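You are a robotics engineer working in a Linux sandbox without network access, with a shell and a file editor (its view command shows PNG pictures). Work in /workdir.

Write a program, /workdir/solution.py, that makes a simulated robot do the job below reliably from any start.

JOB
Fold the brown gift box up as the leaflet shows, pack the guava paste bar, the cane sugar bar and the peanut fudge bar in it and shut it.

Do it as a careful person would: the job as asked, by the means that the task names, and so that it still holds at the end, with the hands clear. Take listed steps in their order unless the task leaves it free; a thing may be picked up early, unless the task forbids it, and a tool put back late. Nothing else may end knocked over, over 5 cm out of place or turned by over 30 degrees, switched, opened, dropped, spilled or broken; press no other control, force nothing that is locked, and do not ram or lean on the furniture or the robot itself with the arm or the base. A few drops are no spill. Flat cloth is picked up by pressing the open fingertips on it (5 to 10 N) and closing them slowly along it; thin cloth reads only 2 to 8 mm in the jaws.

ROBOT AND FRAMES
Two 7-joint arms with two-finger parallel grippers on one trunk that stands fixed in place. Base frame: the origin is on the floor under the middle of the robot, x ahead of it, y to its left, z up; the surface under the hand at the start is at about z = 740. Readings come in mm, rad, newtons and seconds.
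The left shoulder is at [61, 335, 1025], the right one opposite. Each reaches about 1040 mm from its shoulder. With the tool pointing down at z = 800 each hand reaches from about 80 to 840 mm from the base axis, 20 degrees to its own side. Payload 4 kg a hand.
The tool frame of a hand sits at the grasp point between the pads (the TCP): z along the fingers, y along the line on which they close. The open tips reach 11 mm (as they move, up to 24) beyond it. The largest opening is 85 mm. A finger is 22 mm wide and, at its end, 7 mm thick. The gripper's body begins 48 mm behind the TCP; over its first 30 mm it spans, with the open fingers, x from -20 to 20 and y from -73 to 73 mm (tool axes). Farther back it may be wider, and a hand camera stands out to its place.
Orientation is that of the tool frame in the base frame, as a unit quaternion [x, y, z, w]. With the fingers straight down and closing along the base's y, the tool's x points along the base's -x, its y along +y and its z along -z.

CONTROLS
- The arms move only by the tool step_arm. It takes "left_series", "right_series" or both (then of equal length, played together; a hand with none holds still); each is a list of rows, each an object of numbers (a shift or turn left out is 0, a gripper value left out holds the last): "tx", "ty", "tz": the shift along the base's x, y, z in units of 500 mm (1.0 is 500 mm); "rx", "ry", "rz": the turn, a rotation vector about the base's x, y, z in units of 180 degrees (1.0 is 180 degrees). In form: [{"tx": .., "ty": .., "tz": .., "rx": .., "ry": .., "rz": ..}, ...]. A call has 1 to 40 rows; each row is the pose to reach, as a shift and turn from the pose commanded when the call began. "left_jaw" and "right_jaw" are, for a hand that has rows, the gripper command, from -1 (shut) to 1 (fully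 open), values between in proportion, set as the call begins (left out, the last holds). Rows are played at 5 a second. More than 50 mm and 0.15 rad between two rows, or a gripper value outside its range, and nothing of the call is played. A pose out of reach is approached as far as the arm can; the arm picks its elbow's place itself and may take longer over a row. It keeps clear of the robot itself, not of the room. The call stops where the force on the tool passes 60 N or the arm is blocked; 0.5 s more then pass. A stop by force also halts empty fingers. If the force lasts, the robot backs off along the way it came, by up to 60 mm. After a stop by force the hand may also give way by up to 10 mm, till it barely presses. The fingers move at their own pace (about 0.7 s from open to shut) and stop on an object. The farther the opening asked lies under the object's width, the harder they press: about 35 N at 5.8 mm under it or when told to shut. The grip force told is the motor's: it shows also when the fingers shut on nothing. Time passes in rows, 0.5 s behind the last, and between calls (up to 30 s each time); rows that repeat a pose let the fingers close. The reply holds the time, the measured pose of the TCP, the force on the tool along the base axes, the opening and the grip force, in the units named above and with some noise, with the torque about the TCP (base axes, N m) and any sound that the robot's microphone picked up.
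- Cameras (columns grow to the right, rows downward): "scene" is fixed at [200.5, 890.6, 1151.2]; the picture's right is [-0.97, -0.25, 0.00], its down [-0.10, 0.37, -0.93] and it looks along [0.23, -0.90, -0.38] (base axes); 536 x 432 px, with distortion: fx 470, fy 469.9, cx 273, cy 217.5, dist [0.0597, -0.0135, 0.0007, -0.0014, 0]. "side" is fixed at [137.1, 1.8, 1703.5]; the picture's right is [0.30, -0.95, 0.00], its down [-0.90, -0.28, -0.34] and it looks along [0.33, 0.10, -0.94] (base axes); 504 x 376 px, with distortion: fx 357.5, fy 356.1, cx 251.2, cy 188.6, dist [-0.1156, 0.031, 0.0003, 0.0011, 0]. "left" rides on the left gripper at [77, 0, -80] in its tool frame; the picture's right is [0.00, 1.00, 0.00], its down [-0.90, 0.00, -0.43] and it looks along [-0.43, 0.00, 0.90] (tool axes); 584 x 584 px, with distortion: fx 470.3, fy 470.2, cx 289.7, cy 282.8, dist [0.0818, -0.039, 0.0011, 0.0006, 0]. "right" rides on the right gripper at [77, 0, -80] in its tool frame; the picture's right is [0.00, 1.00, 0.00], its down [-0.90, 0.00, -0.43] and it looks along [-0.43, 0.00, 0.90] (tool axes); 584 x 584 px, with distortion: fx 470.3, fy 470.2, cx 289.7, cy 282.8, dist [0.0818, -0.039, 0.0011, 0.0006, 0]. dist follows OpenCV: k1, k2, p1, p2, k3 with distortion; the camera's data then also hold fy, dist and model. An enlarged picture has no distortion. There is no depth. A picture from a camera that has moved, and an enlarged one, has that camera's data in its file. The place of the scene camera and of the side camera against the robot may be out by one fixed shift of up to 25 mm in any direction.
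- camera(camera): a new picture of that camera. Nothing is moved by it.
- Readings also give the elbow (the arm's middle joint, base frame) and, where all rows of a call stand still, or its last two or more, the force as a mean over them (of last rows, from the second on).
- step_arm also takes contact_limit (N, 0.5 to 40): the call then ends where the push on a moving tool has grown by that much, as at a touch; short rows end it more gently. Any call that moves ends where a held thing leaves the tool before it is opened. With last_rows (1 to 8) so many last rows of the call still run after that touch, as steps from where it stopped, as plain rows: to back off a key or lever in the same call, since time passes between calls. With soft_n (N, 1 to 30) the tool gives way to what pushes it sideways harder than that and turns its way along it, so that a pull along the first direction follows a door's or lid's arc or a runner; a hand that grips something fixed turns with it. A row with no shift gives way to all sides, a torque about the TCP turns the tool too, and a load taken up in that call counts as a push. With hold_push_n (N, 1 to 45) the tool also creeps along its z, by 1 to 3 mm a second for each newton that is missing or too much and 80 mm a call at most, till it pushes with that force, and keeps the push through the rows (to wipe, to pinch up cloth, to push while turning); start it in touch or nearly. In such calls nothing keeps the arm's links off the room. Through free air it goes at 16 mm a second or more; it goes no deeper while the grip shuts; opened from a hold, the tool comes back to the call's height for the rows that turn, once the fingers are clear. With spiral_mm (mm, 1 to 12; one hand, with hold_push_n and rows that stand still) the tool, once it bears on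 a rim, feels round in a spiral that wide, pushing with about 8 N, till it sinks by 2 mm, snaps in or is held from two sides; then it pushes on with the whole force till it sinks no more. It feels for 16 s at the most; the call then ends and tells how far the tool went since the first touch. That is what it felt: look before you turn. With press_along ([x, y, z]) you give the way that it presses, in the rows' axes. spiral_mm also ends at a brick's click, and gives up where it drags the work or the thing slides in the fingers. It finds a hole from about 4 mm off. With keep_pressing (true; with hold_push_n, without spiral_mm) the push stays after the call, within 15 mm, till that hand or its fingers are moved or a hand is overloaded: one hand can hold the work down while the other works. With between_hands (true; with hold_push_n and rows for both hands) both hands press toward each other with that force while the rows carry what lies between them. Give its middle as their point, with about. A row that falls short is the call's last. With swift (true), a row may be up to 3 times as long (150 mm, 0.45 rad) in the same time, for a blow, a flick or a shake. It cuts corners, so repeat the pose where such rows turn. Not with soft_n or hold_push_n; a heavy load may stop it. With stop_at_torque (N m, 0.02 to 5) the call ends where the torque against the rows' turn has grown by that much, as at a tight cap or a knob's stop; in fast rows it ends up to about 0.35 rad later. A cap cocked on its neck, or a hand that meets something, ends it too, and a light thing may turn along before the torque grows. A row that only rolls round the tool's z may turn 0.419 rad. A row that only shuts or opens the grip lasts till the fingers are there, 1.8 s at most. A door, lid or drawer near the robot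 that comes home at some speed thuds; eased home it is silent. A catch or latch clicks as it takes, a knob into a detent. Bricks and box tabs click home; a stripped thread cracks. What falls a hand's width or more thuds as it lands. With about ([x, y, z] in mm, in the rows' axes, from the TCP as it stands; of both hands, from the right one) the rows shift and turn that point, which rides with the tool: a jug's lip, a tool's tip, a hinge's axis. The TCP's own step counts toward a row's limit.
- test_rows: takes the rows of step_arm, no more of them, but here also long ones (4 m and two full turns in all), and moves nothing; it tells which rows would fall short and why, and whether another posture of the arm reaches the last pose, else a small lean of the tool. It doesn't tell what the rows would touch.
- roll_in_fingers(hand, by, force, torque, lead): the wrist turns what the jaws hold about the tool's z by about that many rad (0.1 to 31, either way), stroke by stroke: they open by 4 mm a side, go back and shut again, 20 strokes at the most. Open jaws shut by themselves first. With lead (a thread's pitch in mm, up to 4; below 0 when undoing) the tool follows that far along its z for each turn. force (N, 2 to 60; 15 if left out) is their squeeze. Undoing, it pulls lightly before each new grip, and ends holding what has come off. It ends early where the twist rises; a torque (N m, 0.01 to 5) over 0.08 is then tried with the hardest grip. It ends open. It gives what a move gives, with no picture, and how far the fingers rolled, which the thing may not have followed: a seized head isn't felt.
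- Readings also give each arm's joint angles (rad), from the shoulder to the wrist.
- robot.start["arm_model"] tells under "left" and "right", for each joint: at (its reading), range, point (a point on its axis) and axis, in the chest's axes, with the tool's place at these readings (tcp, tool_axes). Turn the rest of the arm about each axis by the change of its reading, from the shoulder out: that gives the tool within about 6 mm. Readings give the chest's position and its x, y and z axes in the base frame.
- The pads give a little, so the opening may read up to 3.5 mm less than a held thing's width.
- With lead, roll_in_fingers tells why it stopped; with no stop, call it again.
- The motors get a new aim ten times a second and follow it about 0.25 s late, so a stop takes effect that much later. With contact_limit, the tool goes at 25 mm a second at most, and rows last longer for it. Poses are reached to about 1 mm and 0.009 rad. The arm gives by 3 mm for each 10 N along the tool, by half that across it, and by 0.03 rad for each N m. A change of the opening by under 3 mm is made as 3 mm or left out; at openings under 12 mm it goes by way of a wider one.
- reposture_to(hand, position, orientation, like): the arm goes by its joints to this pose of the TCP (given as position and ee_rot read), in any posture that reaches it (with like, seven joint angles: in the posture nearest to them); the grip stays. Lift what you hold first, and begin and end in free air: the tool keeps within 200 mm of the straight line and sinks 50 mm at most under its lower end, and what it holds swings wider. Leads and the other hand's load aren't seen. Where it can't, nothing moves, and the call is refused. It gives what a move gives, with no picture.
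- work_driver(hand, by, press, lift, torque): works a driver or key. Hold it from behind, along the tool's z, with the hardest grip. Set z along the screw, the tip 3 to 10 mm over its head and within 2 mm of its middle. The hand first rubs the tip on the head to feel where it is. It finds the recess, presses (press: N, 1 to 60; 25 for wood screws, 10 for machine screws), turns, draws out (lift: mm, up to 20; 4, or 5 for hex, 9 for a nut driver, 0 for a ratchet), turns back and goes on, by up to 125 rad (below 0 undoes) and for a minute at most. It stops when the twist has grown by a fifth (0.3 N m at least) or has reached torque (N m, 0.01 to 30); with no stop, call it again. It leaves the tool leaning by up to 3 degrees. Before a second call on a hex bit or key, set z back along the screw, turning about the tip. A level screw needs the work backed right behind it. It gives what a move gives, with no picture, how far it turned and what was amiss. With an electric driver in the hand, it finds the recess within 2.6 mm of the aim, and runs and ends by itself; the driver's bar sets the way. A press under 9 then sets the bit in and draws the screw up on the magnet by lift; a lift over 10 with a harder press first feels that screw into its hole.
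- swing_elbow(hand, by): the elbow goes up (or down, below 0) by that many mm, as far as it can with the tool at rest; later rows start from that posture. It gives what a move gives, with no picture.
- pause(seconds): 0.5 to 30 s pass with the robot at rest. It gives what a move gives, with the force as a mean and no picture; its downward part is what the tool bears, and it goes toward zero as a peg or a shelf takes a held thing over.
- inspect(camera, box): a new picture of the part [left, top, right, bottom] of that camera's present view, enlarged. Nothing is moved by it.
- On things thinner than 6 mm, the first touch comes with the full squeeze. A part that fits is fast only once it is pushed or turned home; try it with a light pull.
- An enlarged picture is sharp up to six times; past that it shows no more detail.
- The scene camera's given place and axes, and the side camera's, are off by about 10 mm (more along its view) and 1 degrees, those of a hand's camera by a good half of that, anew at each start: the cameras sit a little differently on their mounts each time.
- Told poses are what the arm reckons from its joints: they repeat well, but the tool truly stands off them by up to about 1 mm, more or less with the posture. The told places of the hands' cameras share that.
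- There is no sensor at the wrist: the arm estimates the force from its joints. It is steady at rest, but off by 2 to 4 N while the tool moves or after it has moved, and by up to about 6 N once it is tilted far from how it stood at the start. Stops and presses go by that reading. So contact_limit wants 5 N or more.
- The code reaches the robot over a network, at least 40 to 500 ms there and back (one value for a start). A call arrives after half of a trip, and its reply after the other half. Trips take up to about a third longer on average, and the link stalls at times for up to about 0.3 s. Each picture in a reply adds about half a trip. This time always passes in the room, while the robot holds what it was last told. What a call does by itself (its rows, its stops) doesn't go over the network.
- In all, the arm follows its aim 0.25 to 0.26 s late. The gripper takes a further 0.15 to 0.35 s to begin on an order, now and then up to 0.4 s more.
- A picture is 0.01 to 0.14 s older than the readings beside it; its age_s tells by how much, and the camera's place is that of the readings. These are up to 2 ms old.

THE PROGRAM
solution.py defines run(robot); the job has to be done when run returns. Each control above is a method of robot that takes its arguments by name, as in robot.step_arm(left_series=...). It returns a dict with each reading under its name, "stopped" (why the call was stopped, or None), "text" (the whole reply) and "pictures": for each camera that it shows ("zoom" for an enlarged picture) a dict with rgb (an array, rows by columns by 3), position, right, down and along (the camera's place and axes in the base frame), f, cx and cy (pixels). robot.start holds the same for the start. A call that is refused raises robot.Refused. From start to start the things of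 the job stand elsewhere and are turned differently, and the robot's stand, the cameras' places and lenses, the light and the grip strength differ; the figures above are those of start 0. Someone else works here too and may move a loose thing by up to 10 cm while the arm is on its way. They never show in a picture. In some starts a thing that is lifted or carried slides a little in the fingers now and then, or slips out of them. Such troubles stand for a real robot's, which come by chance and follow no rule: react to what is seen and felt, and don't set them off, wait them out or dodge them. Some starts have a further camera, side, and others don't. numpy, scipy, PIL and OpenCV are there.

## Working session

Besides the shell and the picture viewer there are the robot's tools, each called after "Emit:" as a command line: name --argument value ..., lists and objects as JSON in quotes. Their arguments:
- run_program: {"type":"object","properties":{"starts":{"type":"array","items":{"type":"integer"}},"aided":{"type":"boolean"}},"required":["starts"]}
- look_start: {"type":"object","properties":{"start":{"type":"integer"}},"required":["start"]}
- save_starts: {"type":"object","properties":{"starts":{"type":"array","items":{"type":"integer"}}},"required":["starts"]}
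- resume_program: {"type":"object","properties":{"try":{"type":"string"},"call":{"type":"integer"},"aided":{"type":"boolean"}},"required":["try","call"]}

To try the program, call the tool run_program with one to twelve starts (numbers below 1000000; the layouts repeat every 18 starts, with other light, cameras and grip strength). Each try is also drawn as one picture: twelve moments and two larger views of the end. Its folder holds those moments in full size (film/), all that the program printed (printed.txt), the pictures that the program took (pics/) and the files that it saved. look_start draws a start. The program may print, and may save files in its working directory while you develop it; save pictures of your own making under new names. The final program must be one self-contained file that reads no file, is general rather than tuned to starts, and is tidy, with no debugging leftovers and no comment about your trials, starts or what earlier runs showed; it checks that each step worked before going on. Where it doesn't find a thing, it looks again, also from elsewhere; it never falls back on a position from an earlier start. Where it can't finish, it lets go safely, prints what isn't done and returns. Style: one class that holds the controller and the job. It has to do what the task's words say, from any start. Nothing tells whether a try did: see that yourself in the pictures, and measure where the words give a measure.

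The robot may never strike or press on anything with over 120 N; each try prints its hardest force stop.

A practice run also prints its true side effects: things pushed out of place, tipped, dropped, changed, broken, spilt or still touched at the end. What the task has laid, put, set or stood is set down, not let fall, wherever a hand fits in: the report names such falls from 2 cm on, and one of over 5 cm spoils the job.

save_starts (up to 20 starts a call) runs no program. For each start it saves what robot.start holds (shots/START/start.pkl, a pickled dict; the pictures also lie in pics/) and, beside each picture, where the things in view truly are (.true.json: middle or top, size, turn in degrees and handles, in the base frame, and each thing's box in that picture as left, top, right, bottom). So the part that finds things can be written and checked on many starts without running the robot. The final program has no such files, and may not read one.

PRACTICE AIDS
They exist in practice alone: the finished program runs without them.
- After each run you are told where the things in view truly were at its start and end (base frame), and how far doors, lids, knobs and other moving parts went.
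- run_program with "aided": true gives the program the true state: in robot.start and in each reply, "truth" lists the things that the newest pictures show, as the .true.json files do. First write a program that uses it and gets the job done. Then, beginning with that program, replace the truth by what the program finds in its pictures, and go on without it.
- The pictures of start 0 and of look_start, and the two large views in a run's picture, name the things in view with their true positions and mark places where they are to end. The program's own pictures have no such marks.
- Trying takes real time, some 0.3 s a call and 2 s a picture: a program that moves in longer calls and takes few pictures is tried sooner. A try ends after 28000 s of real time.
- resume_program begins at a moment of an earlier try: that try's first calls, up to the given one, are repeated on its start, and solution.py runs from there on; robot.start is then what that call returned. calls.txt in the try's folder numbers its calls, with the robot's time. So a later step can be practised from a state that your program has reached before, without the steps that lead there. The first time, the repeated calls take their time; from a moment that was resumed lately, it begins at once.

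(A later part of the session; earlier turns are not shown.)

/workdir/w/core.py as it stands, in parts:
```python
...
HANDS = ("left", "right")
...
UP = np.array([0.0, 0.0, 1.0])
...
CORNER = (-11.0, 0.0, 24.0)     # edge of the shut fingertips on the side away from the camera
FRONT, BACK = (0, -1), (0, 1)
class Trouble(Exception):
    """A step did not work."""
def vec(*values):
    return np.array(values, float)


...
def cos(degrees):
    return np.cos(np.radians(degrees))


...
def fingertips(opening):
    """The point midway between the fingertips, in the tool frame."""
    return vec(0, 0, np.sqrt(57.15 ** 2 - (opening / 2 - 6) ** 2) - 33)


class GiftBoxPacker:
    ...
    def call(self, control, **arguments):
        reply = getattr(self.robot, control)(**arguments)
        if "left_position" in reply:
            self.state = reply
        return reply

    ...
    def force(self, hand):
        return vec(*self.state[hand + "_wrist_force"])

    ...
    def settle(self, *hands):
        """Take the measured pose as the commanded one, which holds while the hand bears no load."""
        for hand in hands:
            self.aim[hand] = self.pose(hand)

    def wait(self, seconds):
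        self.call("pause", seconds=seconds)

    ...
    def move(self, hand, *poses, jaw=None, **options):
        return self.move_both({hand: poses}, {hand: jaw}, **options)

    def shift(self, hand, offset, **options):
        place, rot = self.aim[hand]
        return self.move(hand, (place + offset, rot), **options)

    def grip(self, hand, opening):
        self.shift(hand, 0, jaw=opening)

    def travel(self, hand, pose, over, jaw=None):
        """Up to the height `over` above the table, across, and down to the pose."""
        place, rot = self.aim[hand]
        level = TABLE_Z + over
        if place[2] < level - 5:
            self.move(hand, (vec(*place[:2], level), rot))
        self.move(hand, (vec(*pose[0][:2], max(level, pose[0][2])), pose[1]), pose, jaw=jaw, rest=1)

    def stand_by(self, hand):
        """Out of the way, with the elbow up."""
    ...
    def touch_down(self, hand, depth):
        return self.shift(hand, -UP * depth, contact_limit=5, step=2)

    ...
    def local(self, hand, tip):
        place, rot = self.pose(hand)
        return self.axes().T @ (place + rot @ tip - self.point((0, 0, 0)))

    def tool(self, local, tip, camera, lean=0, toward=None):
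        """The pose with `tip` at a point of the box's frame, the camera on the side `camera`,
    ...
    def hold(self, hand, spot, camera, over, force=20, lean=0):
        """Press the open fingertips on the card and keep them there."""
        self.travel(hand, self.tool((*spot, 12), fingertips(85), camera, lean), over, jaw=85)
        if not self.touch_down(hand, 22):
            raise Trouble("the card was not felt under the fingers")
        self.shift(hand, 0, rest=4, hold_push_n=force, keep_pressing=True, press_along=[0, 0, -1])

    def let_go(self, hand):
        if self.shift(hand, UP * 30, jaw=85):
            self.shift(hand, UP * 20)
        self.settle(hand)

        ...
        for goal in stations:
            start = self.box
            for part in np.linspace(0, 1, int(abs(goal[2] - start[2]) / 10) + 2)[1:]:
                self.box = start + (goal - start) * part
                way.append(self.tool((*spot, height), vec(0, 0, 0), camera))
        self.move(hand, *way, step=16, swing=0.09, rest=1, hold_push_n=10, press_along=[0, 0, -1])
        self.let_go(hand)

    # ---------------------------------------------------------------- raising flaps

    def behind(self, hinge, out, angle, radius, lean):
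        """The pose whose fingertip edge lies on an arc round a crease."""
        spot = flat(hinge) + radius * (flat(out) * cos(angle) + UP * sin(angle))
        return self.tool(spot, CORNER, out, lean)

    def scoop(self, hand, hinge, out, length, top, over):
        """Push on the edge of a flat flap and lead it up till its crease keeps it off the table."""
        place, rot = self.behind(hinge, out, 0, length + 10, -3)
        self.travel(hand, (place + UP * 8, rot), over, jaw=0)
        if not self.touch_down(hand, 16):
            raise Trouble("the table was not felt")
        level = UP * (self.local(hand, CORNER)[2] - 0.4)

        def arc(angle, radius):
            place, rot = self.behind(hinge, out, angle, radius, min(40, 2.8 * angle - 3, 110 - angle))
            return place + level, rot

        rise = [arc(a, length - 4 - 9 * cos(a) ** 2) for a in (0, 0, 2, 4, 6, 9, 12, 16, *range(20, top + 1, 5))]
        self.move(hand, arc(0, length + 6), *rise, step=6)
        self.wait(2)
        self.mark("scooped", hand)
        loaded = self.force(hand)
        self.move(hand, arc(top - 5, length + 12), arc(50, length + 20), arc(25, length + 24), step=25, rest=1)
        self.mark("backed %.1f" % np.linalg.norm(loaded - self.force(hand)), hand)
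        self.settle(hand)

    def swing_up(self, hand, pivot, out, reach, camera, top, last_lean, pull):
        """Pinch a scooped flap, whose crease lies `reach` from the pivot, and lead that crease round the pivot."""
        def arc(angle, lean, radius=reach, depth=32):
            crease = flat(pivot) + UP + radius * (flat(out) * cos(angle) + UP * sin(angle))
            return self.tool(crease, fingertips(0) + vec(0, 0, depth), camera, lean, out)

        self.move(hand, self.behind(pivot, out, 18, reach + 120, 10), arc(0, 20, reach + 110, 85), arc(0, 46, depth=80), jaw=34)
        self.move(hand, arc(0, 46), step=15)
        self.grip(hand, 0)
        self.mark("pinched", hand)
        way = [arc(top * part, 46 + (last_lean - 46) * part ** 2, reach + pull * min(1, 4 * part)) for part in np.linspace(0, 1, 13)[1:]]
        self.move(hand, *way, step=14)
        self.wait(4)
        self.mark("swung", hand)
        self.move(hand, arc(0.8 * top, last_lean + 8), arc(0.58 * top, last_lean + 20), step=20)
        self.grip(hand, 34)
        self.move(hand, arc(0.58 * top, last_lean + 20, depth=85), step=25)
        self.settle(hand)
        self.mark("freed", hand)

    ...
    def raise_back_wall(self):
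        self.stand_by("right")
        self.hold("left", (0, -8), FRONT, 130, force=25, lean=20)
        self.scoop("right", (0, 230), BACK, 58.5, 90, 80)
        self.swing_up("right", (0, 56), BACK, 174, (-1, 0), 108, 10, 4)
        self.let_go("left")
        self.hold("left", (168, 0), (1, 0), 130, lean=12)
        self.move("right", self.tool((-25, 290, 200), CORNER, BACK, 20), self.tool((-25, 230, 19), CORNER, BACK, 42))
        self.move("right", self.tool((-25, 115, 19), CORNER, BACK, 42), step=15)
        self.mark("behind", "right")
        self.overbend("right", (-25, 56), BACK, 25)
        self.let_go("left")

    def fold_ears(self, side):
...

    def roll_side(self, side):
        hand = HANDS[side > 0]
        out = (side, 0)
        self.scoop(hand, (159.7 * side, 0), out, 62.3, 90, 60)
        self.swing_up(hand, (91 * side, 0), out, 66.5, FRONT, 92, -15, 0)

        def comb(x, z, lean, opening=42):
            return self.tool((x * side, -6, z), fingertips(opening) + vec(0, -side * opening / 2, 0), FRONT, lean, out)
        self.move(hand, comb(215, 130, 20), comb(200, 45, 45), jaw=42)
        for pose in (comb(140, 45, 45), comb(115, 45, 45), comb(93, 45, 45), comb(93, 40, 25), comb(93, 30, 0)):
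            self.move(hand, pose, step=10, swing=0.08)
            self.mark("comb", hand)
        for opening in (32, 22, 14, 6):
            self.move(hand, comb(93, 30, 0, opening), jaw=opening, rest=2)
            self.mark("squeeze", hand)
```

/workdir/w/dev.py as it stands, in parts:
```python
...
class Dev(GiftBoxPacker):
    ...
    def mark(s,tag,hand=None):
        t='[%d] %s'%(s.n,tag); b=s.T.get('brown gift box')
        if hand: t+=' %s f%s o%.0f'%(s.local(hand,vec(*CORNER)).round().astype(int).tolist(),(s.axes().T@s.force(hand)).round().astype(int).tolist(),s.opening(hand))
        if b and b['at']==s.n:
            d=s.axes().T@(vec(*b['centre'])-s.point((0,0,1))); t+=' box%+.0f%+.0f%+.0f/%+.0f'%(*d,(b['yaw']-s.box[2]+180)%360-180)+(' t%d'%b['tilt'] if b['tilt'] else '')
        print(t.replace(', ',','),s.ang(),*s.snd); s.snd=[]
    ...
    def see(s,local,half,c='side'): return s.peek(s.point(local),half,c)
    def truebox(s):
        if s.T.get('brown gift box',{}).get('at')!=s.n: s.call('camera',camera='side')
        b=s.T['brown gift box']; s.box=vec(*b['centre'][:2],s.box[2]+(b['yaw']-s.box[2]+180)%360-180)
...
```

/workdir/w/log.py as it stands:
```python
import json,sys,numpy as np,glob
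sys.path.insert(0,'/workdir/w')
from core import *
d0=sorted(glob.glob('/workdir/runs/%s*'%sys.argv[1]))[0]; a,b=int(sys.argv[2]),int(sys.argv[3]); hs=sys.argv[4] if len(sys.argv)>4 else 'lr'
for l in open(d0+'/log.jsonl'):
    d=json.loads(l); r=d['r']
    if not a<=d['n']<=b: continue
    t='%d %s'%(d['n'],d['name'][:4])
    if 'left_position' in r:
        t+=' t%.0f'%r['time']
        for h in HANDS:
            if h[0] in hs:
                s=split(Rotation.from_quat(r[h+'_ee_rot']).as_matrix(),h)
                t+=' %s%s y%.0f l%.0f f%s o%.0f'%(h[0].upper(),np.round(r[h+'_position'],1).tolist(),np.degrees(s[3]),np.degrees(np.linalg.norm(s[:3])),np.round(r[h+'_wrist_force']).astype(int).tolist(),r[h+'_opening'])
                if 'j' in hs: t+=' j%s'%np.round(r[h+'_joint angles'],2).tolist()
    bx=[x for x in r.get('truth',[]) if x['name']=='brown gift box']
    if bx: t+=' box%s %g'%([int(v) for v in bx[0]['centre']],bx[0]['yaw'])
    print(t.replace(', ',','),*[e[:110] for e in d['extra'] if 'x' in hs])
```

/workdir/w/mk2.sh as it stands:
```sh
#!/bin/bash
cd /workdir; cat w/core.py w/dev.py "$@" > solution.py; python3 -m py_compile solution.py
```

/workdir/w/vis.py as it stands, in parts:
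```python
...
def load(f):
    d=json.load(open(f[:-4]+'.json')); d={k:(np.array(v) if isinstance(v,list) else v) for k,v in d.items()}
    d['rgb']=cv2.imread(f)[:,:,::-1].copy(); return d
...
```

View /workdir/runs/020_start12/film.png

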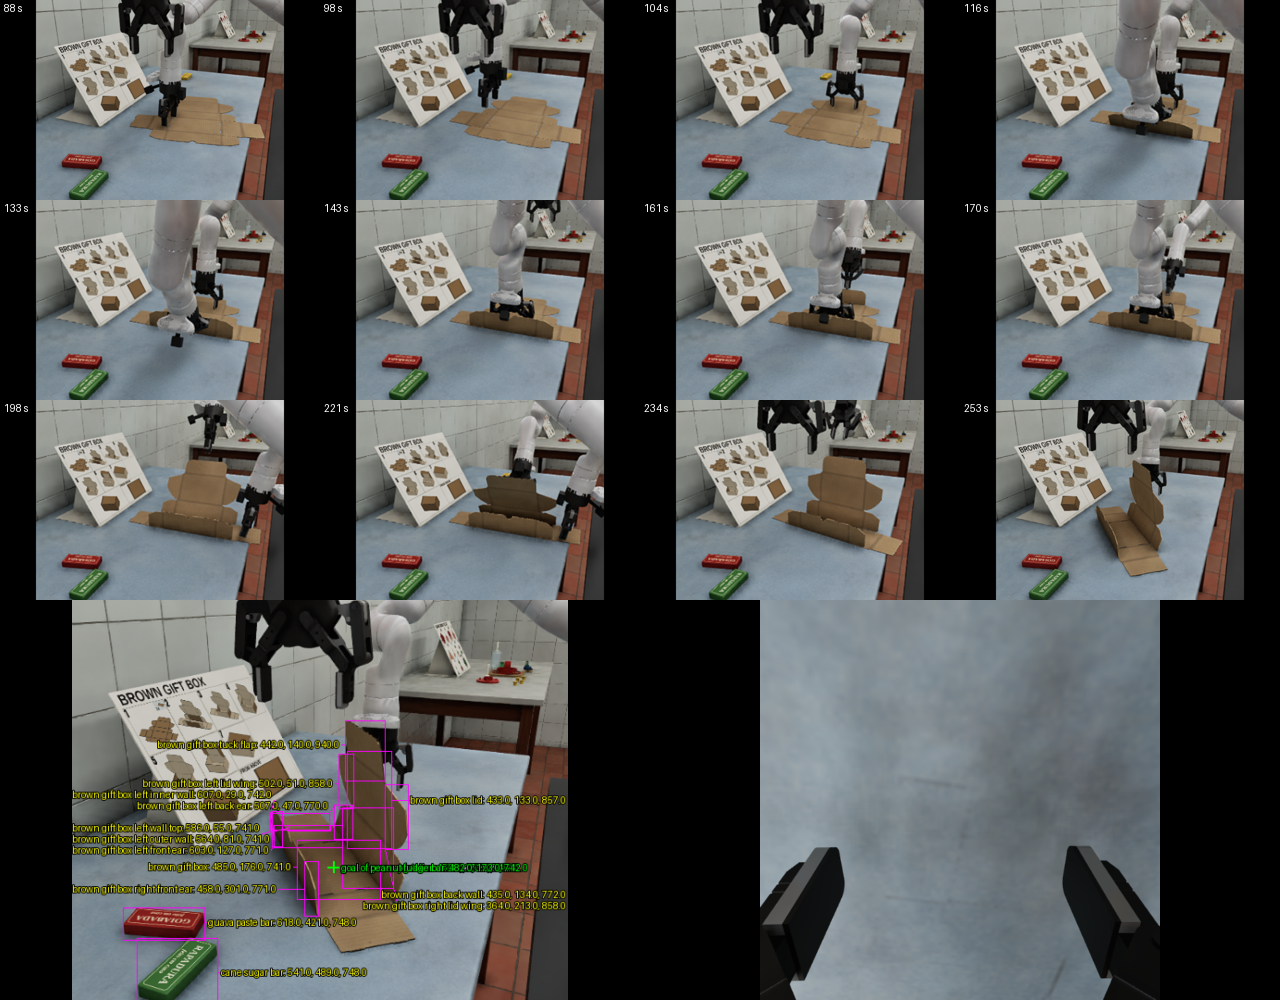

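```bash
cd /workdir && ls runs/002_start8/pics runs/003_start8/pics | head -40; python3 - <<'E'
import json
d=json.load(open('/workdir/shots/12/pics/000_side.true.json'))
for t in d if isinstance(d,list) else d.get('things',d): print(t)
E
```

```text
runs/002_start8/pics:
000_left.json
000_left.png
000_right.json
000_right.png
000_scene.json
000_scene.png
000_side.json
000_side.png
001_zoom.json
001_zoom.png
002_zoom.json
002_zoom.png
003_zoom.json
003_zoom.png
004_zoom.json
004_zoom.png
005_zoom.json
005_zoom.png
006_zoom.json
006_zoom.png

runs/003_start8/pics:
000_left.json
000_left.png
000_right.json
000_right.png
000_scene.json
000_scene.png
000_side.json
000_side.png
003_right.json
003_right.png
006_right.json
006_right.png
008_right.json
008_right.png
010_right.json
010_right.png
013_right.json
{'name': 'brown gift box', 'centre': [348.0, 34.0, 741.0], 'size': [181.0, 112.0, 2.0], 'yaw': -86.0, 'tilt': 0, 'foot_top_z': [740.0, 742.0], 'box': [212, 215, 280, 272]}
{'name': 'guava paste bar', 'centre': [618.0, 421.0, 748.0], 'size': [95.0, 40.0, 17.0], 'yaw': 15.0, 'tilt': 0, 'foot_top_z': [740.0, 757.0], 'box': [176, 105, 195, 134]}
{'name': 'brown gift box inside', 'top': [352.0, 35.0, 742.0], 'size': [142.0, 86.0], 'yaw': -86.0}
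{'name': 'cane sugar bar', 'centre': [454.0, 324.0, 748.0], 'size': [95.0, 40.0, 17.0], 'yaw': 163.0, 'tilt': 0, 'foot_top_z': [740.0, 757.0], 'box': [169, 157, 198, 186]}
{'name': 'peanut fudge bar', 'centre': [565.0, -152.0, 748.0], 'size': [95.0, 40.0, 17.0], 'yaw': 93.0, 'tilt': 0, 'foot_top_z': [740.0, 757.0]}
{'name': 'brown gift box right back ear', 'centre': [443.0, -72.0, 741.0], 'handles': [[441.0, -91.0, 741.0]], 'moves': 'turns', 'axis': [-1.0, -0.08, 0.0], 'pivot': [443.0, -47.0, 741.0], 'now': 0.0, 'shut_open': [90.0, 0.0], 'box': [279, 227, 300, 243]}
{'name': 'brown gift box back wall', 'centre': [436.0, 41.0, 741.0], 'moves': 'turns', 'axis': [0.08, -1.0, 0.0], 'pivot': [404.0, 39.0, 741.0], 'now': -0.0, 'shut_open': [90.0, 0.0], 'box': [228, 198, 283, 238]}
{'name': 'brown gift box right lid wing', 'centre': [532.0, -58.0, 741.0], 'handles': [[545.0, -81.0, 741.0]], 'moves': 'turns', 'axis': [-1.0, -0.08, 0.0], 'pivot': [528.0, -34.0, 741.0], 'now': 0.0, 'shut_open': [90.0, 0.0]}
{'name': 'brown gift box lid', 'centre': [523.0, 48.0, 741.0], 'moves': 'turns', 'axis': [0.08, -1.0, 0.0], 'pivot': [468.0, 44.0, 741.0], 'now': -0.0, 'shut_open': [90.0, 0.0], 'box': [238, 168, 279, 207]}
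{'name': 'brown gift box right outer wall', 'centre': [358.0, -88.0, 741.0], 'moves': 'turns', 'axis': [-1.0, -0.08, 0.0], 'pivot': [355.0, -56.0, 741.0], 'now': -0.0, 'shut_open': [90.0, 0.0], 'box': [265, 239, 299, 281]}
{'name': 'brown gift box right wall top', 'centre': [360.0, -123.0, 741.0], 'moves': 'turns', 'axis': [-1.0, -0.08, 0.0], 'pivot': [360.0, -120.0, 741.0], 'now': 0.0, 'shut_open': [90.0, 0.0], 'box': [285, 247, 299, 281]}
{'name': 'brown gift box right inner wall', 'centre': [363.0, -156.0, 741.0], 'handles': [[365.0, -180.0, 741.0]], 'moves': 'turns', 'axis': [-1.0, -0.08, 0.0], 'pivot': [361.0, -125.0, 741.0], 'now': 0.0, 'shut_open': [90.0, 0.0], 'box': [287, 248, 318, 288]}
{'name': 'brown gift box tuck flap', 'centre': [606.0, 54.0, 741.0], 'handles': [[627.0, 56.0, 741.0]], 'moves': 'turns', 'axis': [0.08, -1.0, 0.0], 'pivot': [577.0, 52.0, 741.0], 'now': -0.0, 'shut_open': [90.0, 0.0], 'box': [253, 155, 280, 180]}
{'name': 'brown gift box left back ear', 'centre': [426.0, 154.0, 741.0], 'handles': [[420.0, 173.0, 741.0]], 'moves': 'turns', 'axis': [1.0, 0.08, 0.0], 'pivot': [430.0, 129.0, 741.0], 'now': 0.0, 'shut_open': [90.0, 0.0], 'box': [213, 195, 236, 215]}
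{'name': 'brown gift box left lid wing', 'centre': [515.0, 154.0, 741.0], 'handles': [[525.0, 179.0, 741.0]], 'moves': 'turns', 'axis': [1.0, 0.08, 0.0], 'pivot': [515.0, 130.0, 741.0], 'now': 0.0, 'shut_open': [90.0, 0.0], 'box': [229, 168, 250, 197]}
{'name': 'brown gift box right front ear', 'centre': [271.0, -85.0, 741.0], 'handles': [[276.0, -104.0, 741.0]], 'moves': 'turns', 'axis': [-1.0, -0.08, 0.0], 'pivot': [267.0, -61.0, 741.0], 'now': -0.0, 'shut_open': [90.0, 0.0], 'box': [257, 272, 280, 294]}
```

```bash
cd /workdir && python3 - <<'E'
s=open('w/core.py').read()
s=s.replace('''self.hold("left", (168, 0), (1, 0), 130, lean=12)
        self.move("right", self.tool((-25, 290, 200), CORNER, BACK, 20), self.tool((-25, 230, 19), CORNER, BACK, 42))''','''self.hold("left", (180, 0), (1, 0), 130, lean=13)
        self.move("right", self.tool((-25, 290, 200), CORNER, BACK, 20), self.tool((-25, 230, 19), CORNER, BACK, 42), jaw=0)''')
s=s.replace('''    # ---------------------------------------------------------------- raising flaps
''','''    def carry(self, hand, goal):
        """Slide the box to another place (x, y, heading) by its upright front wall."""
        def grasp(height):
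            return self.tool((-30, -56, height), fingertips(0), (-1, 0))

        self.travel(hand, grasp(90), 330, jaw=36)
        self.move(hand, grasp(32), step=20)
        self.grip(hand, 0)
        self.mark("pinched", hand)
        start, way = self.box, []
        for part in np.linspace(0, 1, 11)[1:]:
            self.box = start + (goal - start) * part
            way.append(grasp(32))
        self.move(hand, *way, step=20, rest=2)
        self.grip(hand, 36)
        self.move(hand, grasp(100))

    # ---------------------------------------------------------------- raising flaps
''')
open('w/core.py','w').write(s)
E
cat > w/f2.py <<'E'
def run(robot):
    s=Dev(robot)
    try:
        s.box=vec(0,0,-180); s.truebox(); print(s.box); s.see((0,175,60),50)
        s.raise_back_wall(); s.stand_by('left'); s.stand_by('right'); s.call('camera',camera='side'); s.mark('walls'); s.truebox()
        s.carry('left',vec(480,0,-90)); s.stand_by('left');  s.call('camera',camera='side'); s.mark('carried'); s.truebox()
        s.see((110,0,30),50)
        s.fold_ears(1); s.stand_by('right'); s.see((110,0,30),100); s.mark('ears')
    except Trouble as e: print('TROUBLE',s.n,e)
E
w/mk2.sh w/f2.py
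```

```text
(no output)
```

Emit:
resume_program --try "019_start12" --call 49 --aided true

```text
start 12: the program ran to its end; ended at 298 s after 68 calls; force stops 0; side effects: sweets box left inner is still touched; picture: runs/021_start12/film.png
truly, at the start (base frame, mm): brown gift box middle [348.0, 34.0, 741.0], turned -86.0 degrees; guava paste bar middle [618.0, 421.0, 748.0], turned 15.0 degrees; brown gift box inside top [352.0, 35.0, 742.0], turned -86.0 degrees; cane sugar bar middle [454.0, 324.0, 748.0], turned 163.0 degrees; peanut fudge bar middle [565.0, -152.0, 748.0], turned 93.0 degrees; brown gift box right back ear middle [443.0, -72.0, 741.0], turned to 0.0 degrees (shut 90.0, open 0.0); brown gift box back wall middle [436.0, 41.0, 741.0], turned to -0.0 degrees (shut 90.0, open 0.0); brown gift box right lid wing middle [532.0, -58.0, 741.0], turned to 0.0 degrees (shut 90.0, open 0.0); brown gift box lid middle [523.0, 48.0, 741.0], turned to -0.0 degrees (shut 90.0, open 0.0); brown gift box right outer wall middle [358.0, -88.0, 741.0], turned to -0.0 degrees (shut 90.0, open 0.0); brown gift box right wall top middle [360.0, -123.0, 741.0], turned to 0.0 degrees (shut 90.0, open 0.0); brown gift box right inner wall middle [363.0, -156.0, 741.0], turned to 0.0 degrees (shut 90.0, open 0.0); brown gift box tuck flap middle [606.0, 54.0, 741.0], turned to -0.0 degrees (shut 90.0, open 0.0); brown gift box left back ear middle [426.0, 154.0, 741.0], turned to 0.0 degrees (shut 90.0, open 0.0); brown gift box left lid wing middle [515.0, 154.0, 741.0], turned to 0.0 degrees (shut 90.0, open 0.0); brown gift box right front ear middle [271.0, -85.0, 741.0], turned to -0.0 degrees (shut 90.0, open 0.0)
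truly, at the end (base frame, mm): brown gift box middle [481.0, 0.0, 741.0], turned -90.0 degrees; guava paste bar middle [618.0, 421.0, 748.0], turned 15.0 degrees; brown gift box inside top [485.0, 0.0, 742.0], turned -90.0 degrees; cane sugar bar middle [541.0, 489.0, 748.0], turned 90.0 degrees; peanut fudge bar middle [620.0, -470.0, 748.0], turned -90.0 degrees; brown gift box left inner wall middle [481.0, 191.0, 741.0], turned to 0.2 degrees (shut 90.0, open 0.0); brown gift box left wall top middle [481.0, 157.0, 741.0], turned to -0.2 degrees (shut 90.0, open 0.0); brown gift box left outer wall middle [481.0, 123.0, 741.0], turned to -0.0 degrees (shut 90.0, open 0.0); brown gift box left back ear middle [543.0, 113.0, 771.0], turned to -0.6 degrees (shut 90.0, open 0.0); brown gift box left front ear middle [420.0, 113.0, 771.0], turned to -1.3 degrees (shut 90.0, open 0.0); brown gift box left lid wing middle [559.0, 107.0, 859.0], turned to 0.1 degrees (shut 90.0, open 0.0); brown gift box back wall middle [543.0, 0.0, 773.0], turned to 79.3 degrees (shut 90.0, open 0.0); brown gift box front wall middle [421.0, 0.0, 772.0], turned to 82.8 degrees (shut 90.0, open 0.0); brown gift box lid middle [559.0, 0.0, 858.0], turned to 0.5 degrees (shut 90.0, open 0.0); brown gift box tuck flap middle [575.0, 0.0, 940.0], turned to -2.5 degrees (shut 90.0, open 0.0); brown gift box right front ear middle [446.0, -93.0, 774.0], turned to 79.6 degrees (shut 90.0, open 0.0)
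truly, parts that move: brown gift box right back ear turns from 90 (shut) to 0 (open) degrees: 0 at the start, -13.2 to 133.3 on the way, 76.2 at the end; brown gift box back wall turns from 90 (shut) to 0 (open) degrees: -0 at the start, -0 to 146.9 on the way, 79.3 at the end; brown gift box right lid wing turns from 90 (shut) to 0 (open) degrees: 0 at the start, 0 to 0.1 on the way, 0.1 at the end; brown gift box lid turns from 90 (shut) to 0 (open) degrees: -0 at the start, -0 to 5.6 on the way, 0.5 at the end; brown gift box right outer wall turns from 90 (shut) to 0 (open) degrees: -0 at the start, -0 to 0.6 on the way, -0 at the end; brown gift box right wall top turns from 90 (shut) to 0 (open) degrees: 0 at the start, -0.1 to 0.4 on the way, 0.4 at the end; brown gift box right inner wall turns from 90 (shut) to 0 (open) degrees: 0 at the start, -0.1 to 0.1 on the way, 0.1 at the end; brown gift box tuck flap turns from 90 (shut) to 0 (open) degrees: -0 at the start, -28.3 to 82.3 on the way, -2.5 at the end
[ 413.   80. -177.]
[12] scooped [-2,231,59] f[0,2,11] o0 box-1-7+0/+0 fw=86 tf=82
[13] backed 10.9 [0,305,34] f[0,-2,1] o0 box-1-7+0/+0 fw=86 tf=44
[16] pinched [11,250,25] f[0,-3,2] o2 box-1-7+0/+0 fw=86 tf=42
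[18] swung [9,7,204] f[-2,2,-1] o2 box-2-4+0/-1 bw=104 fw=86 lid=5 tf=-28
[21] freed [10,178,229] f[0,-2,-2] o34 box-2-4+0/-1 bw=50 fw=86 tf=-2
[30] behind [-25,115,18] f[1,1,-1] o0 box-1-4+0/-1 bw=51 tf=-2
[32] overbent [-25,13,27] f[1,3,4] o0 box-1-4+0/-1 bw=147 fw=86 lbe=-13 rbe=-13
[33] released [-25,113,49] f[-1,-3,0] o0 box-1-4+0/-1 bw=83 tf=-2
[39] walls box-0-4+0/-1 fw=86 tf=-2
[43] pinched [-19,-57,31] f[0,0,1] o2 box-0-1+0/+0 bw=82 fw=90
[49] carried box+0+0+0/+0 
[58] ear [59,25,22] f[0,-1,-1] o0 box+0+0+0/+0 bw=80 fw=82 rbe=133 rfe=-2
[59] released [169,15,26] f[-2,1,-1] o0 box+0+0+0/+0 rbe=76 rfe=-2
[63] ear [60,-25,22] f[0,2,-1] o0 box+0+1+0/+0 fw=85 rbe=76 rfe=139
[64] released [170,-15,26] f[-2,-1,0] o0 box+0+1+0/+0 rbe=76 rfe=80
[68] ears box+0+1+0/+0 bw=79 fw=83 rfe=80 tf=-2
```

```bash
cd /workdir && python3 - <<'E'
import json
for l in open('runs/021_start12/log.jsonl'):
    d=json.loads(l); r=d['r']
    a={t['name'].replace('brown gift box ',''):t.get('now') for t in r.get('truth',[])}
    if d['n']>=32: print(d['n'],r.get('time'),a.get('front wall'),a.get('back wall'),a.get('right back ear'),a.get('right front ear'),end=' | ')
E
tail -3 runs/021_start12/calls.txt | cut -c1-150
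cat > w/f3.py <<'E'
def run(robot):
    s=Dev(robot)
    try:
        s.box=vec(0,0,-90); s.truebox(); print(s.box); s.see((140,0,30),70)
        s.roll_side(1); s.see((90,0,30),100); s.mark('rolled')
        s.grip('right',42); s.shift('right',UP*80); s.stand_by('right'); s.see((90,0,30),100); s.mark('free')
    except Trouble as e: print('TROUBLE',s.n,e)
E
w/mk2.sh w/f3.py
```

```text
32 220.4 85.5 146.9 -13.2 -1.3 | 33 222.8 None 82.8 -0.6 -1.3 | 34 223.5 None 82.7 -0.6 -1.3 | 35 225.2 85.5 82.7 -0.6 None | 36 233.3 85.5 82.7 -0.6 None | 37 235.1 85.5 82.7 -0.6 None | 38 238.1 85.5 None None -1.3 | 39 None 85.5 None None -1.3 | 40 238.9 85.5 None None -1.3 | 41 242.8 85.5 82.7 None -1.3 | 42 244.0 85.5 82.7 None -1.3 | 43 245.3 90.1 81.5 None -1.3 | 44 250.3 89.6 81.1 None -1.3 | 45 251.6 85.9 80.9 None -1.3 | 46 252.7 85.9 80.9 None -1.3 | 47 254.8 85.9 80.9 -0.6 -1.3 | 48 258.0 None None -0.6 -1.3 | 49 None None None -0.6 -1.3 | 50 None None None -0.6 -1.3 | 51 None None None -0.6 -1.3 | 52 261.6 85.9 80.9 None -1.3 | 53 263.9 85.9 80.9 None -1.3 | 54 265.5 85.9 80.9 -0.6 None | 55 268.2 None None -0.6 None | 56 269.5 None 80.9 -0.6 None | 57 273.1 82.0 80.6 133.3 -1.7 | 58 277.6 82.0 80.2 133.0 -1.7 | 59 280.7 None None 76.2 -1.7 | 60 282.0 None None 76.2 -1.7 | 61 283.9 81.7 None 76.2 -1.7 | 62 286.7 85.9 None 76.2 139.6 | 63 291.2 85.1 None 76.2 138.7 | 64 292.9 None None 76.2 79.6 | 65 294.8 82.8 79.3 None None | 66 297.5 82.8 79.3 None 79.6 | 67 None 82.8 79.3 None 79.6 | 68 None 82.8 79.3 None 79.6 | 115 297.5 s reposture_to
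116 297.5 s camera
117 297.6 s inspect
```

Emit:
resume_program --try "021_start12" --call 117 --aided true

```text
start 12: the program ran to its end; ended at 369 s after 34 calls; force stops 0; side effects: sweets box left inner is still touched; picture: runs/022_start12/film.png
truly, at the start (base frame, mm): brown gift box middle [348.0, 34.0, 741.0], turned -86.0 degrees; guava paste bar middle [618.0, 421.0, 748.0], turned 15.0 degrees; brown gift box inside top [352.0, 35.0, 742.0], turned -86.0 degrees; cane sugar bar middle [454.0, 324.0, 748.0], turned 163.0 degrees; peanut fudge bar middle [565.0, -152.0, 748.0], turned 93.0 degrees; brown gift box right back ear middle [443.0, -72.0, 741.0], turned to 0.0 degrees (shut 90.0, open 0.0); brown gift box back wall middle [436.0, 41.0, 741.0], turned to -0.0 degrees (shut 90.0, open 0.0); brown gift box right lid wing middle [532.0, -58.0, 741.0], turned to 0.0 degrees (shut 90.0, open 0.0); brown gift box lid middle [523.0, 48.0, 741.0], turned to -0.0 degrees (shut 90.0, open 0.0); brown gift box right outer wall middle [358.0, -88.0, 741.0], turned to -0.0 degrees (shut 90.0, open 0.0); brown gift box right wall top middle [360.0, -123.0, 741.0], turned to 0.0 degrees (shut 90.0, open 0.0); brown gift box right inner wall middle [363.0, -156.0, 741.0], turned to 0.0 degrees (shut 90.0, open 0.0); brown gift box tuck flap middle [606.0, 54.0, 741.0], turned to -0.0 degrees (shut 90.0, open 0.0); brown gift box left back ear middle [426.0, 154.0, 741.0], turned to 0.0 degrees (shut 90.0, open 0.0); brown gift box left lid wing middle [515.0, 154.0, 741.0], turned to 0.0 degrees (shut 90.0, open 0.0); brown gift box right front ear middle [271.0, -85.0, 741.0], turned to -0.0 degrees (shut 90.0, open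 0.0)
truly, at the end (base frame, mm): brown gift box middle [483.0, 15.0, 746.0], turned -90.0 degrees; guava paste bar middle [618.0, 421.0, 748.0], turned 15.0 degrees; brown gift box inside top [487.0, 15.0, 747.0], turned -90.0 degrees; cane sugar bar middle [541.0, 489.0, 748.0], turned 90.0 degrees; peanut fudge bar middle [620.0, -470.0, 748.0], turned -90.0 degrees; brown gift box left inner wall middle [483.0, 205.0, 741.0], turned to 7.3 degrees (shut 90.0, open 0.0); brown gift box left wall top middle [483.0, 171.0, 741.0], turned to 1.0 degrees (shut 90.0, open 0.0); brown gift box left outer wall middle [483.0, 137.0, 746.0], turned to -11.4 degrees (shut 90.0, open 0.0); brown gift box left front ear middle [423.0, 126.0, 782.0], turned to -1.3 degrees (shut 90.0, open 0.0); brown gift box left back ear middle [545.0, 126.0, 782.0], turned to -0.6 degrees (shut 90.0, open 0.0); brown gift box left lid wing middle [561.0, 115.0, 869.0], turned to 0.1 degrees (shut 90.0, open 0.0); brown gift box front wall middle [423.0, 13.0, 777.0], turned to 82.7 degrees (shut 90.0, open 0.0); brown gift box back wall middle [545.0, 13.0, 777.0], turned to 79.2 degrees (shut 90.0, open 0.0); brown gift box lid middle [561.0, 8.0, 863.0], turned to 0.5 degrees (shut 90.0, open 0.0); brown gift box right back ear middle [521.0, -81.0, 775.0], turned to 75.8 degrees (shut 90.0, open 0.0); brown gift box right front ear middle [447.0, -83.0, 774.0], turned to 72.0 degrees (shut 90.0, open 0.0)
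truly, parts that move: brown gift box right back ear turns from 90 (shut) to 0 (open) degrees: 0 at the start, -13.2 to 133.3 on the way, 75.8 at the end; brown gift box back wall turns from 90 (shut) to 0 (open) degrees: -0 at the start, -0 to 146.9 on the way, 79.2 at the end; brown gift box right lid wing turns from 90 (shut) to 0 (open) degrees: 0 at the start, 0 to 0.1 on the way, 0.1 at the end; brown gift box lid turns from 90 (shut) to 0 (open) degrees: -0 at the start, -0 to 5.6 on the way, 0.5 at the end; brown gift box right outer wall turns from 90 (shut) to 0 (open) degrees: -0 at the start, -0 to 33.6 on the way, 10 at the end; brown gift box right wall top turns from 90 (shut) to 0 (open) degrees: 0 at the start, -0.1 to 14.1 on the way, -0.1 at the end; brown gift box right inner wall turns from 90 (shut) to 0 (open) degrees: 0 at the start, -0.1 to 13.6 on the way, 0.1 at the end; brown gift box tuck flap turns from 90 (shut) to 0 (open) degrees: -0 at the start, -28.3 to 82.3 on the way, -2.5 at the end
[481.   0. -90.]
[6] scooped [161,0,58] f[0,-1,0] o0 box-4+1+0/+0 rbe=76 rfe=80 riw=14 row=34 rwt=14
[7] backed 3.6 [238,1,36] f[-4,0,1] o0 box-4+1+0/+0 rbe=76 rfe=80 row=12
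[11] pinched [181,11,23] f[0,1,0] o0 box-15+2+5/+0 t3 liw=7 low=-11 rbe=76 rfe=79 row=10
[13] swung [81,11,98] f[1,0,-1] o0 box-15+2+5/+0 t3 liw=7 low=-11 rbe=76 rfe=79 row=10
[16] freed [138,10,139] f[-1,0,-3] o34 box-15+2+5/+0 t3 liw=7 low=-11 rbe=76 rfe=79 row=10
[18] comb [124,5,58] f[-1,0,0] o42 box-15+2+5/+0 t3 liw=7 low=-11 rbe=76 rfe=79 row=10
[19] comb [99,5,58] f[0,0,0] o42 box-15+2+5/+0 t3 liw=7 low=-11 rbe=76 rfe=79 row=10
[20] comb [77,5,58] f[0,0,-1] o42 box-15+2+5/+0 t3 liw=7 low=-11 rbe=76 rfe=79 row=10
[21] comb [73,5,46] f[-2,1,-1] o42 box-15+2+5/+0 t3 liw=7 low=-11 rbe=76 rfe=79 row=10
[22] comb [72,5,28] f[0,-1,-1] o42 box-15+2+5/+0 t3 fw=83 liw=7 low=-11 rbe=76 rfe=79 row=10
[23] squeeze [77,5,29] f[-1,0,-1] o32 box-15+2+5/+0 t3 fw=83 liw=7 low=-11 rbe=76 rfe=79 row=10
[24] squeeze [82,5,29] f[-1,1,-2] o22 box-15+2+5/+0 t3 liw=7 low=-11 rbe=76 rfe=79 row=10
[25] squeeze [86,5,30] f[-1,-1,-2] o14 box-15+2+5/+0 t3 liw=7 low=-11 rbe=76 rfe=79 row=10
[26] squeeze [90,5,30] f[-3,0,-1] o6 box-15+2+5/+0 t3 liw=7 low=-11 rbe=76 rfe=72 row=10
[28] rolled box-15+2+5/+0 t3 liw=7 low=-11 rbe=76 rfe=72 row=10
[34] free box-15+2+5/+0 t3 bw=79 fw=83 liw=7 low=-11 rbe=76 rfe=72
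```

```bash
cd /workdir
ls runs/022_start12/film; python3 w/log.py 022 1 12 r
```

```text
00_133s.png
01_151s.png
02_161s.png
03_183s.png
04_200s.png
05_233s.png
06_250s.png
07_281s.png
08_297s.png
09_332s.png
10_349s.png
11_369s.png
1 came box[481,0,741] -90
2 insp box[481,0,741] -90
3 step t300 R[480.6,-241.7,772.6] y-270 l3 f[1,1,-1] o0 box[481,0,741] -90
4 step t302 R[480.2,-241.6,764.7] y-270 l3 f[0,0,0] o0 box[481,0,741] -90
5 step t310 R[481.4,-179.2,817.2] y-270 l20 f[-1,0,0] o0 box[482,4,741] -90
6 paus t312 R[481.4,-179.3,817.1] y-270 l20 f[-1,0,0] o0 box[482,4,741] -90
7 step t314 R[481.7,-261.9,787.7] y-270 l40 f[0,4,1] o0 box[482,4,741] -90
8 step t323 R[480.2,-287.0,834.8] y0 l26 f[-1,0,-2] o34 box[482,4,741] -90
9 step t324 R[481.4,-232.1,812.9] y0 l46 f[0,1,0] o34 box[482,4,741] -90
10 step t326 R[483.0,-207.3,780.2] y-0 l45 f[1,-16,3] o37 box[484,16,741] -90
11 step t327 R[480.6,-198.0,779.6] y0 l46 f[1,0,0] o0 box[483,15,746] -90
12 step t332 R[480.9,-74.4,861.5] y0 l15 f[1,-1,-1] o0 box[483,15,746] -90
```

View /workdir/runs/022_start12/film.png

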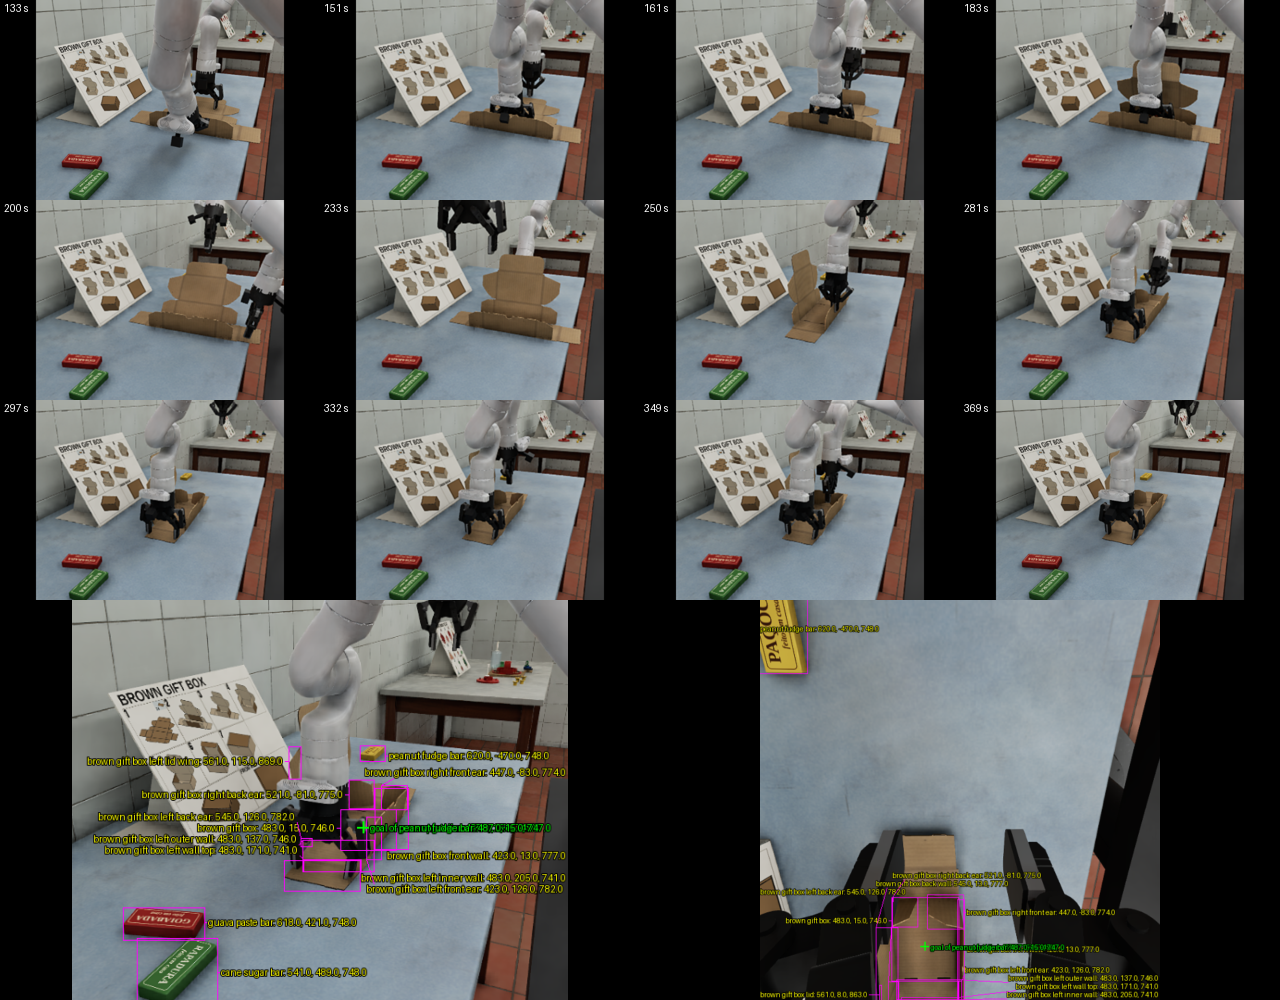

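```bash
cd /workdir && python3 - <<'E'
s=open('w/core.py').read()
a=s.index('    def scoop('); b=s.index('    def swing_up(')
s=s[:a]+'''    def scoop(self, hand, hinge, out, length, top, over, then=None):
        """Push on the edge of a flat flap and lead it up till its crease keeps it off the table."""
        place, rot = self.behind(hinge, out, 0, length + 10, -3)
        self.travel(hand, (place + UP * 8, rot), over, jaw=0)
        if not self.touch_down(hand, 16):
            raise Trouble("the table was not felt")
        level = UP * (self.local(hand, CORNER)[2] - 0.4)

        def arc(angle, radius):
            place, rot = self.behind(hinge, out, angle, radius, min(40, 2.8 * angle - 3, 110 - angle))
            return place + level, rot

        rise = [arc(a, length - 4 - 9 * cos(a) ** 2) for a in (0, 0, 2, 4, 6, 9, 12, 16, *range(20, top + 1, 5))]
        self.move(hand, arc(0, length + 6), *rise, step=6)
        self.mark("scooped", hand)
        if then:
            return
        self.wait(2)
        loaded = self.force(hand)
        self.move(hand, arc(top - 5, length + 12), arc(50, length + 20), arc(25, length + 24), step=25, rest=1)
        self.mark("backed %.1f" % np.linalg.norm(loaded - self.force(hand)), hand)
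        self.settle(hand)

'''+s[b:]
a=s.index('    def roll_side(')
s=s[:a]+'''    def raise_side(self, side):
        hand = HANDS[side > 0]
        out = (side, 0)
        self.scoop(hand, (159.7 * side, 0), out, 62.3, 70, 60, then=True)
        for x, z, lean in ((150, 54, 35), (125, 52, 30), (105, 50, 25), (88, 50, 20)):
            self.move(hand, self.tool((x * side, 0, z), CORNER, out, lean), step=10)
            self.mark("pushed", hand)
        self.wait(4)
        self.move(hand, self.tool((130 * side, 0, 45), CORNER, out, 40), self.tool((215 * side, 0, 45), CORNER, out, 40), step=25)
        self.mark("released", hand)

    def roll_side(self, side):
        hand = HANDS[side > 0]
        out = (side, 0)

        def comb(x, z, lean, opening=42):
            return self.tool((x * side, -6, z), fingertips(opening) + vec(0, -side * opening / 2, 0), FRONT, lean, out)
        self.move(hand, comb(260, 60, 30), comb(215, 18, 45), jaw=42)
        for pose in (comb(170, 18, 45), comb(145, 22, 45), comb(127, 26, 45), comb(127, 47, 45), comb(110, 47, 45), comb(93, 47, 45), comb(93, 42, 25), comb(93, 36, 10), comb(93, 30, 0)):
            self.move(hand, pose, step=10, swing=0.08)
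            self.mark("comb", hand)
        for opening in (32, 22, 14, 6):
            self.move(hand, comb(93, 30, 0, opening), jaw=opening, rest=2)
            self.mark("squeeze", hand)
'''
open('w/core.py','w').write(s)
E
cat > w/f3.py <<'E'
def run(robot):
    s=Dev(robot)
    try:
        s.box=vec(0,0,-90); s.let_go('left'); s.truebox(); s.hold('left',(-80,-4),FRONT,130,force=25); s.truebox(); print(s.box); s.see((140,0,30),70)
        s.raise_side(1)
        s.roll_side(1); s.see((90,0,30),100); s.mark('rolled')
        s.grip('right',42); s.shift('right',UP*80); s.stand_by('right'); s.see((90,0,30),100); s.mark('free')
    except Trouble as e: print('TROUBLE',s.n,e)
E
w/mk2.sh w/f3.py
```

```text
(no output)
```

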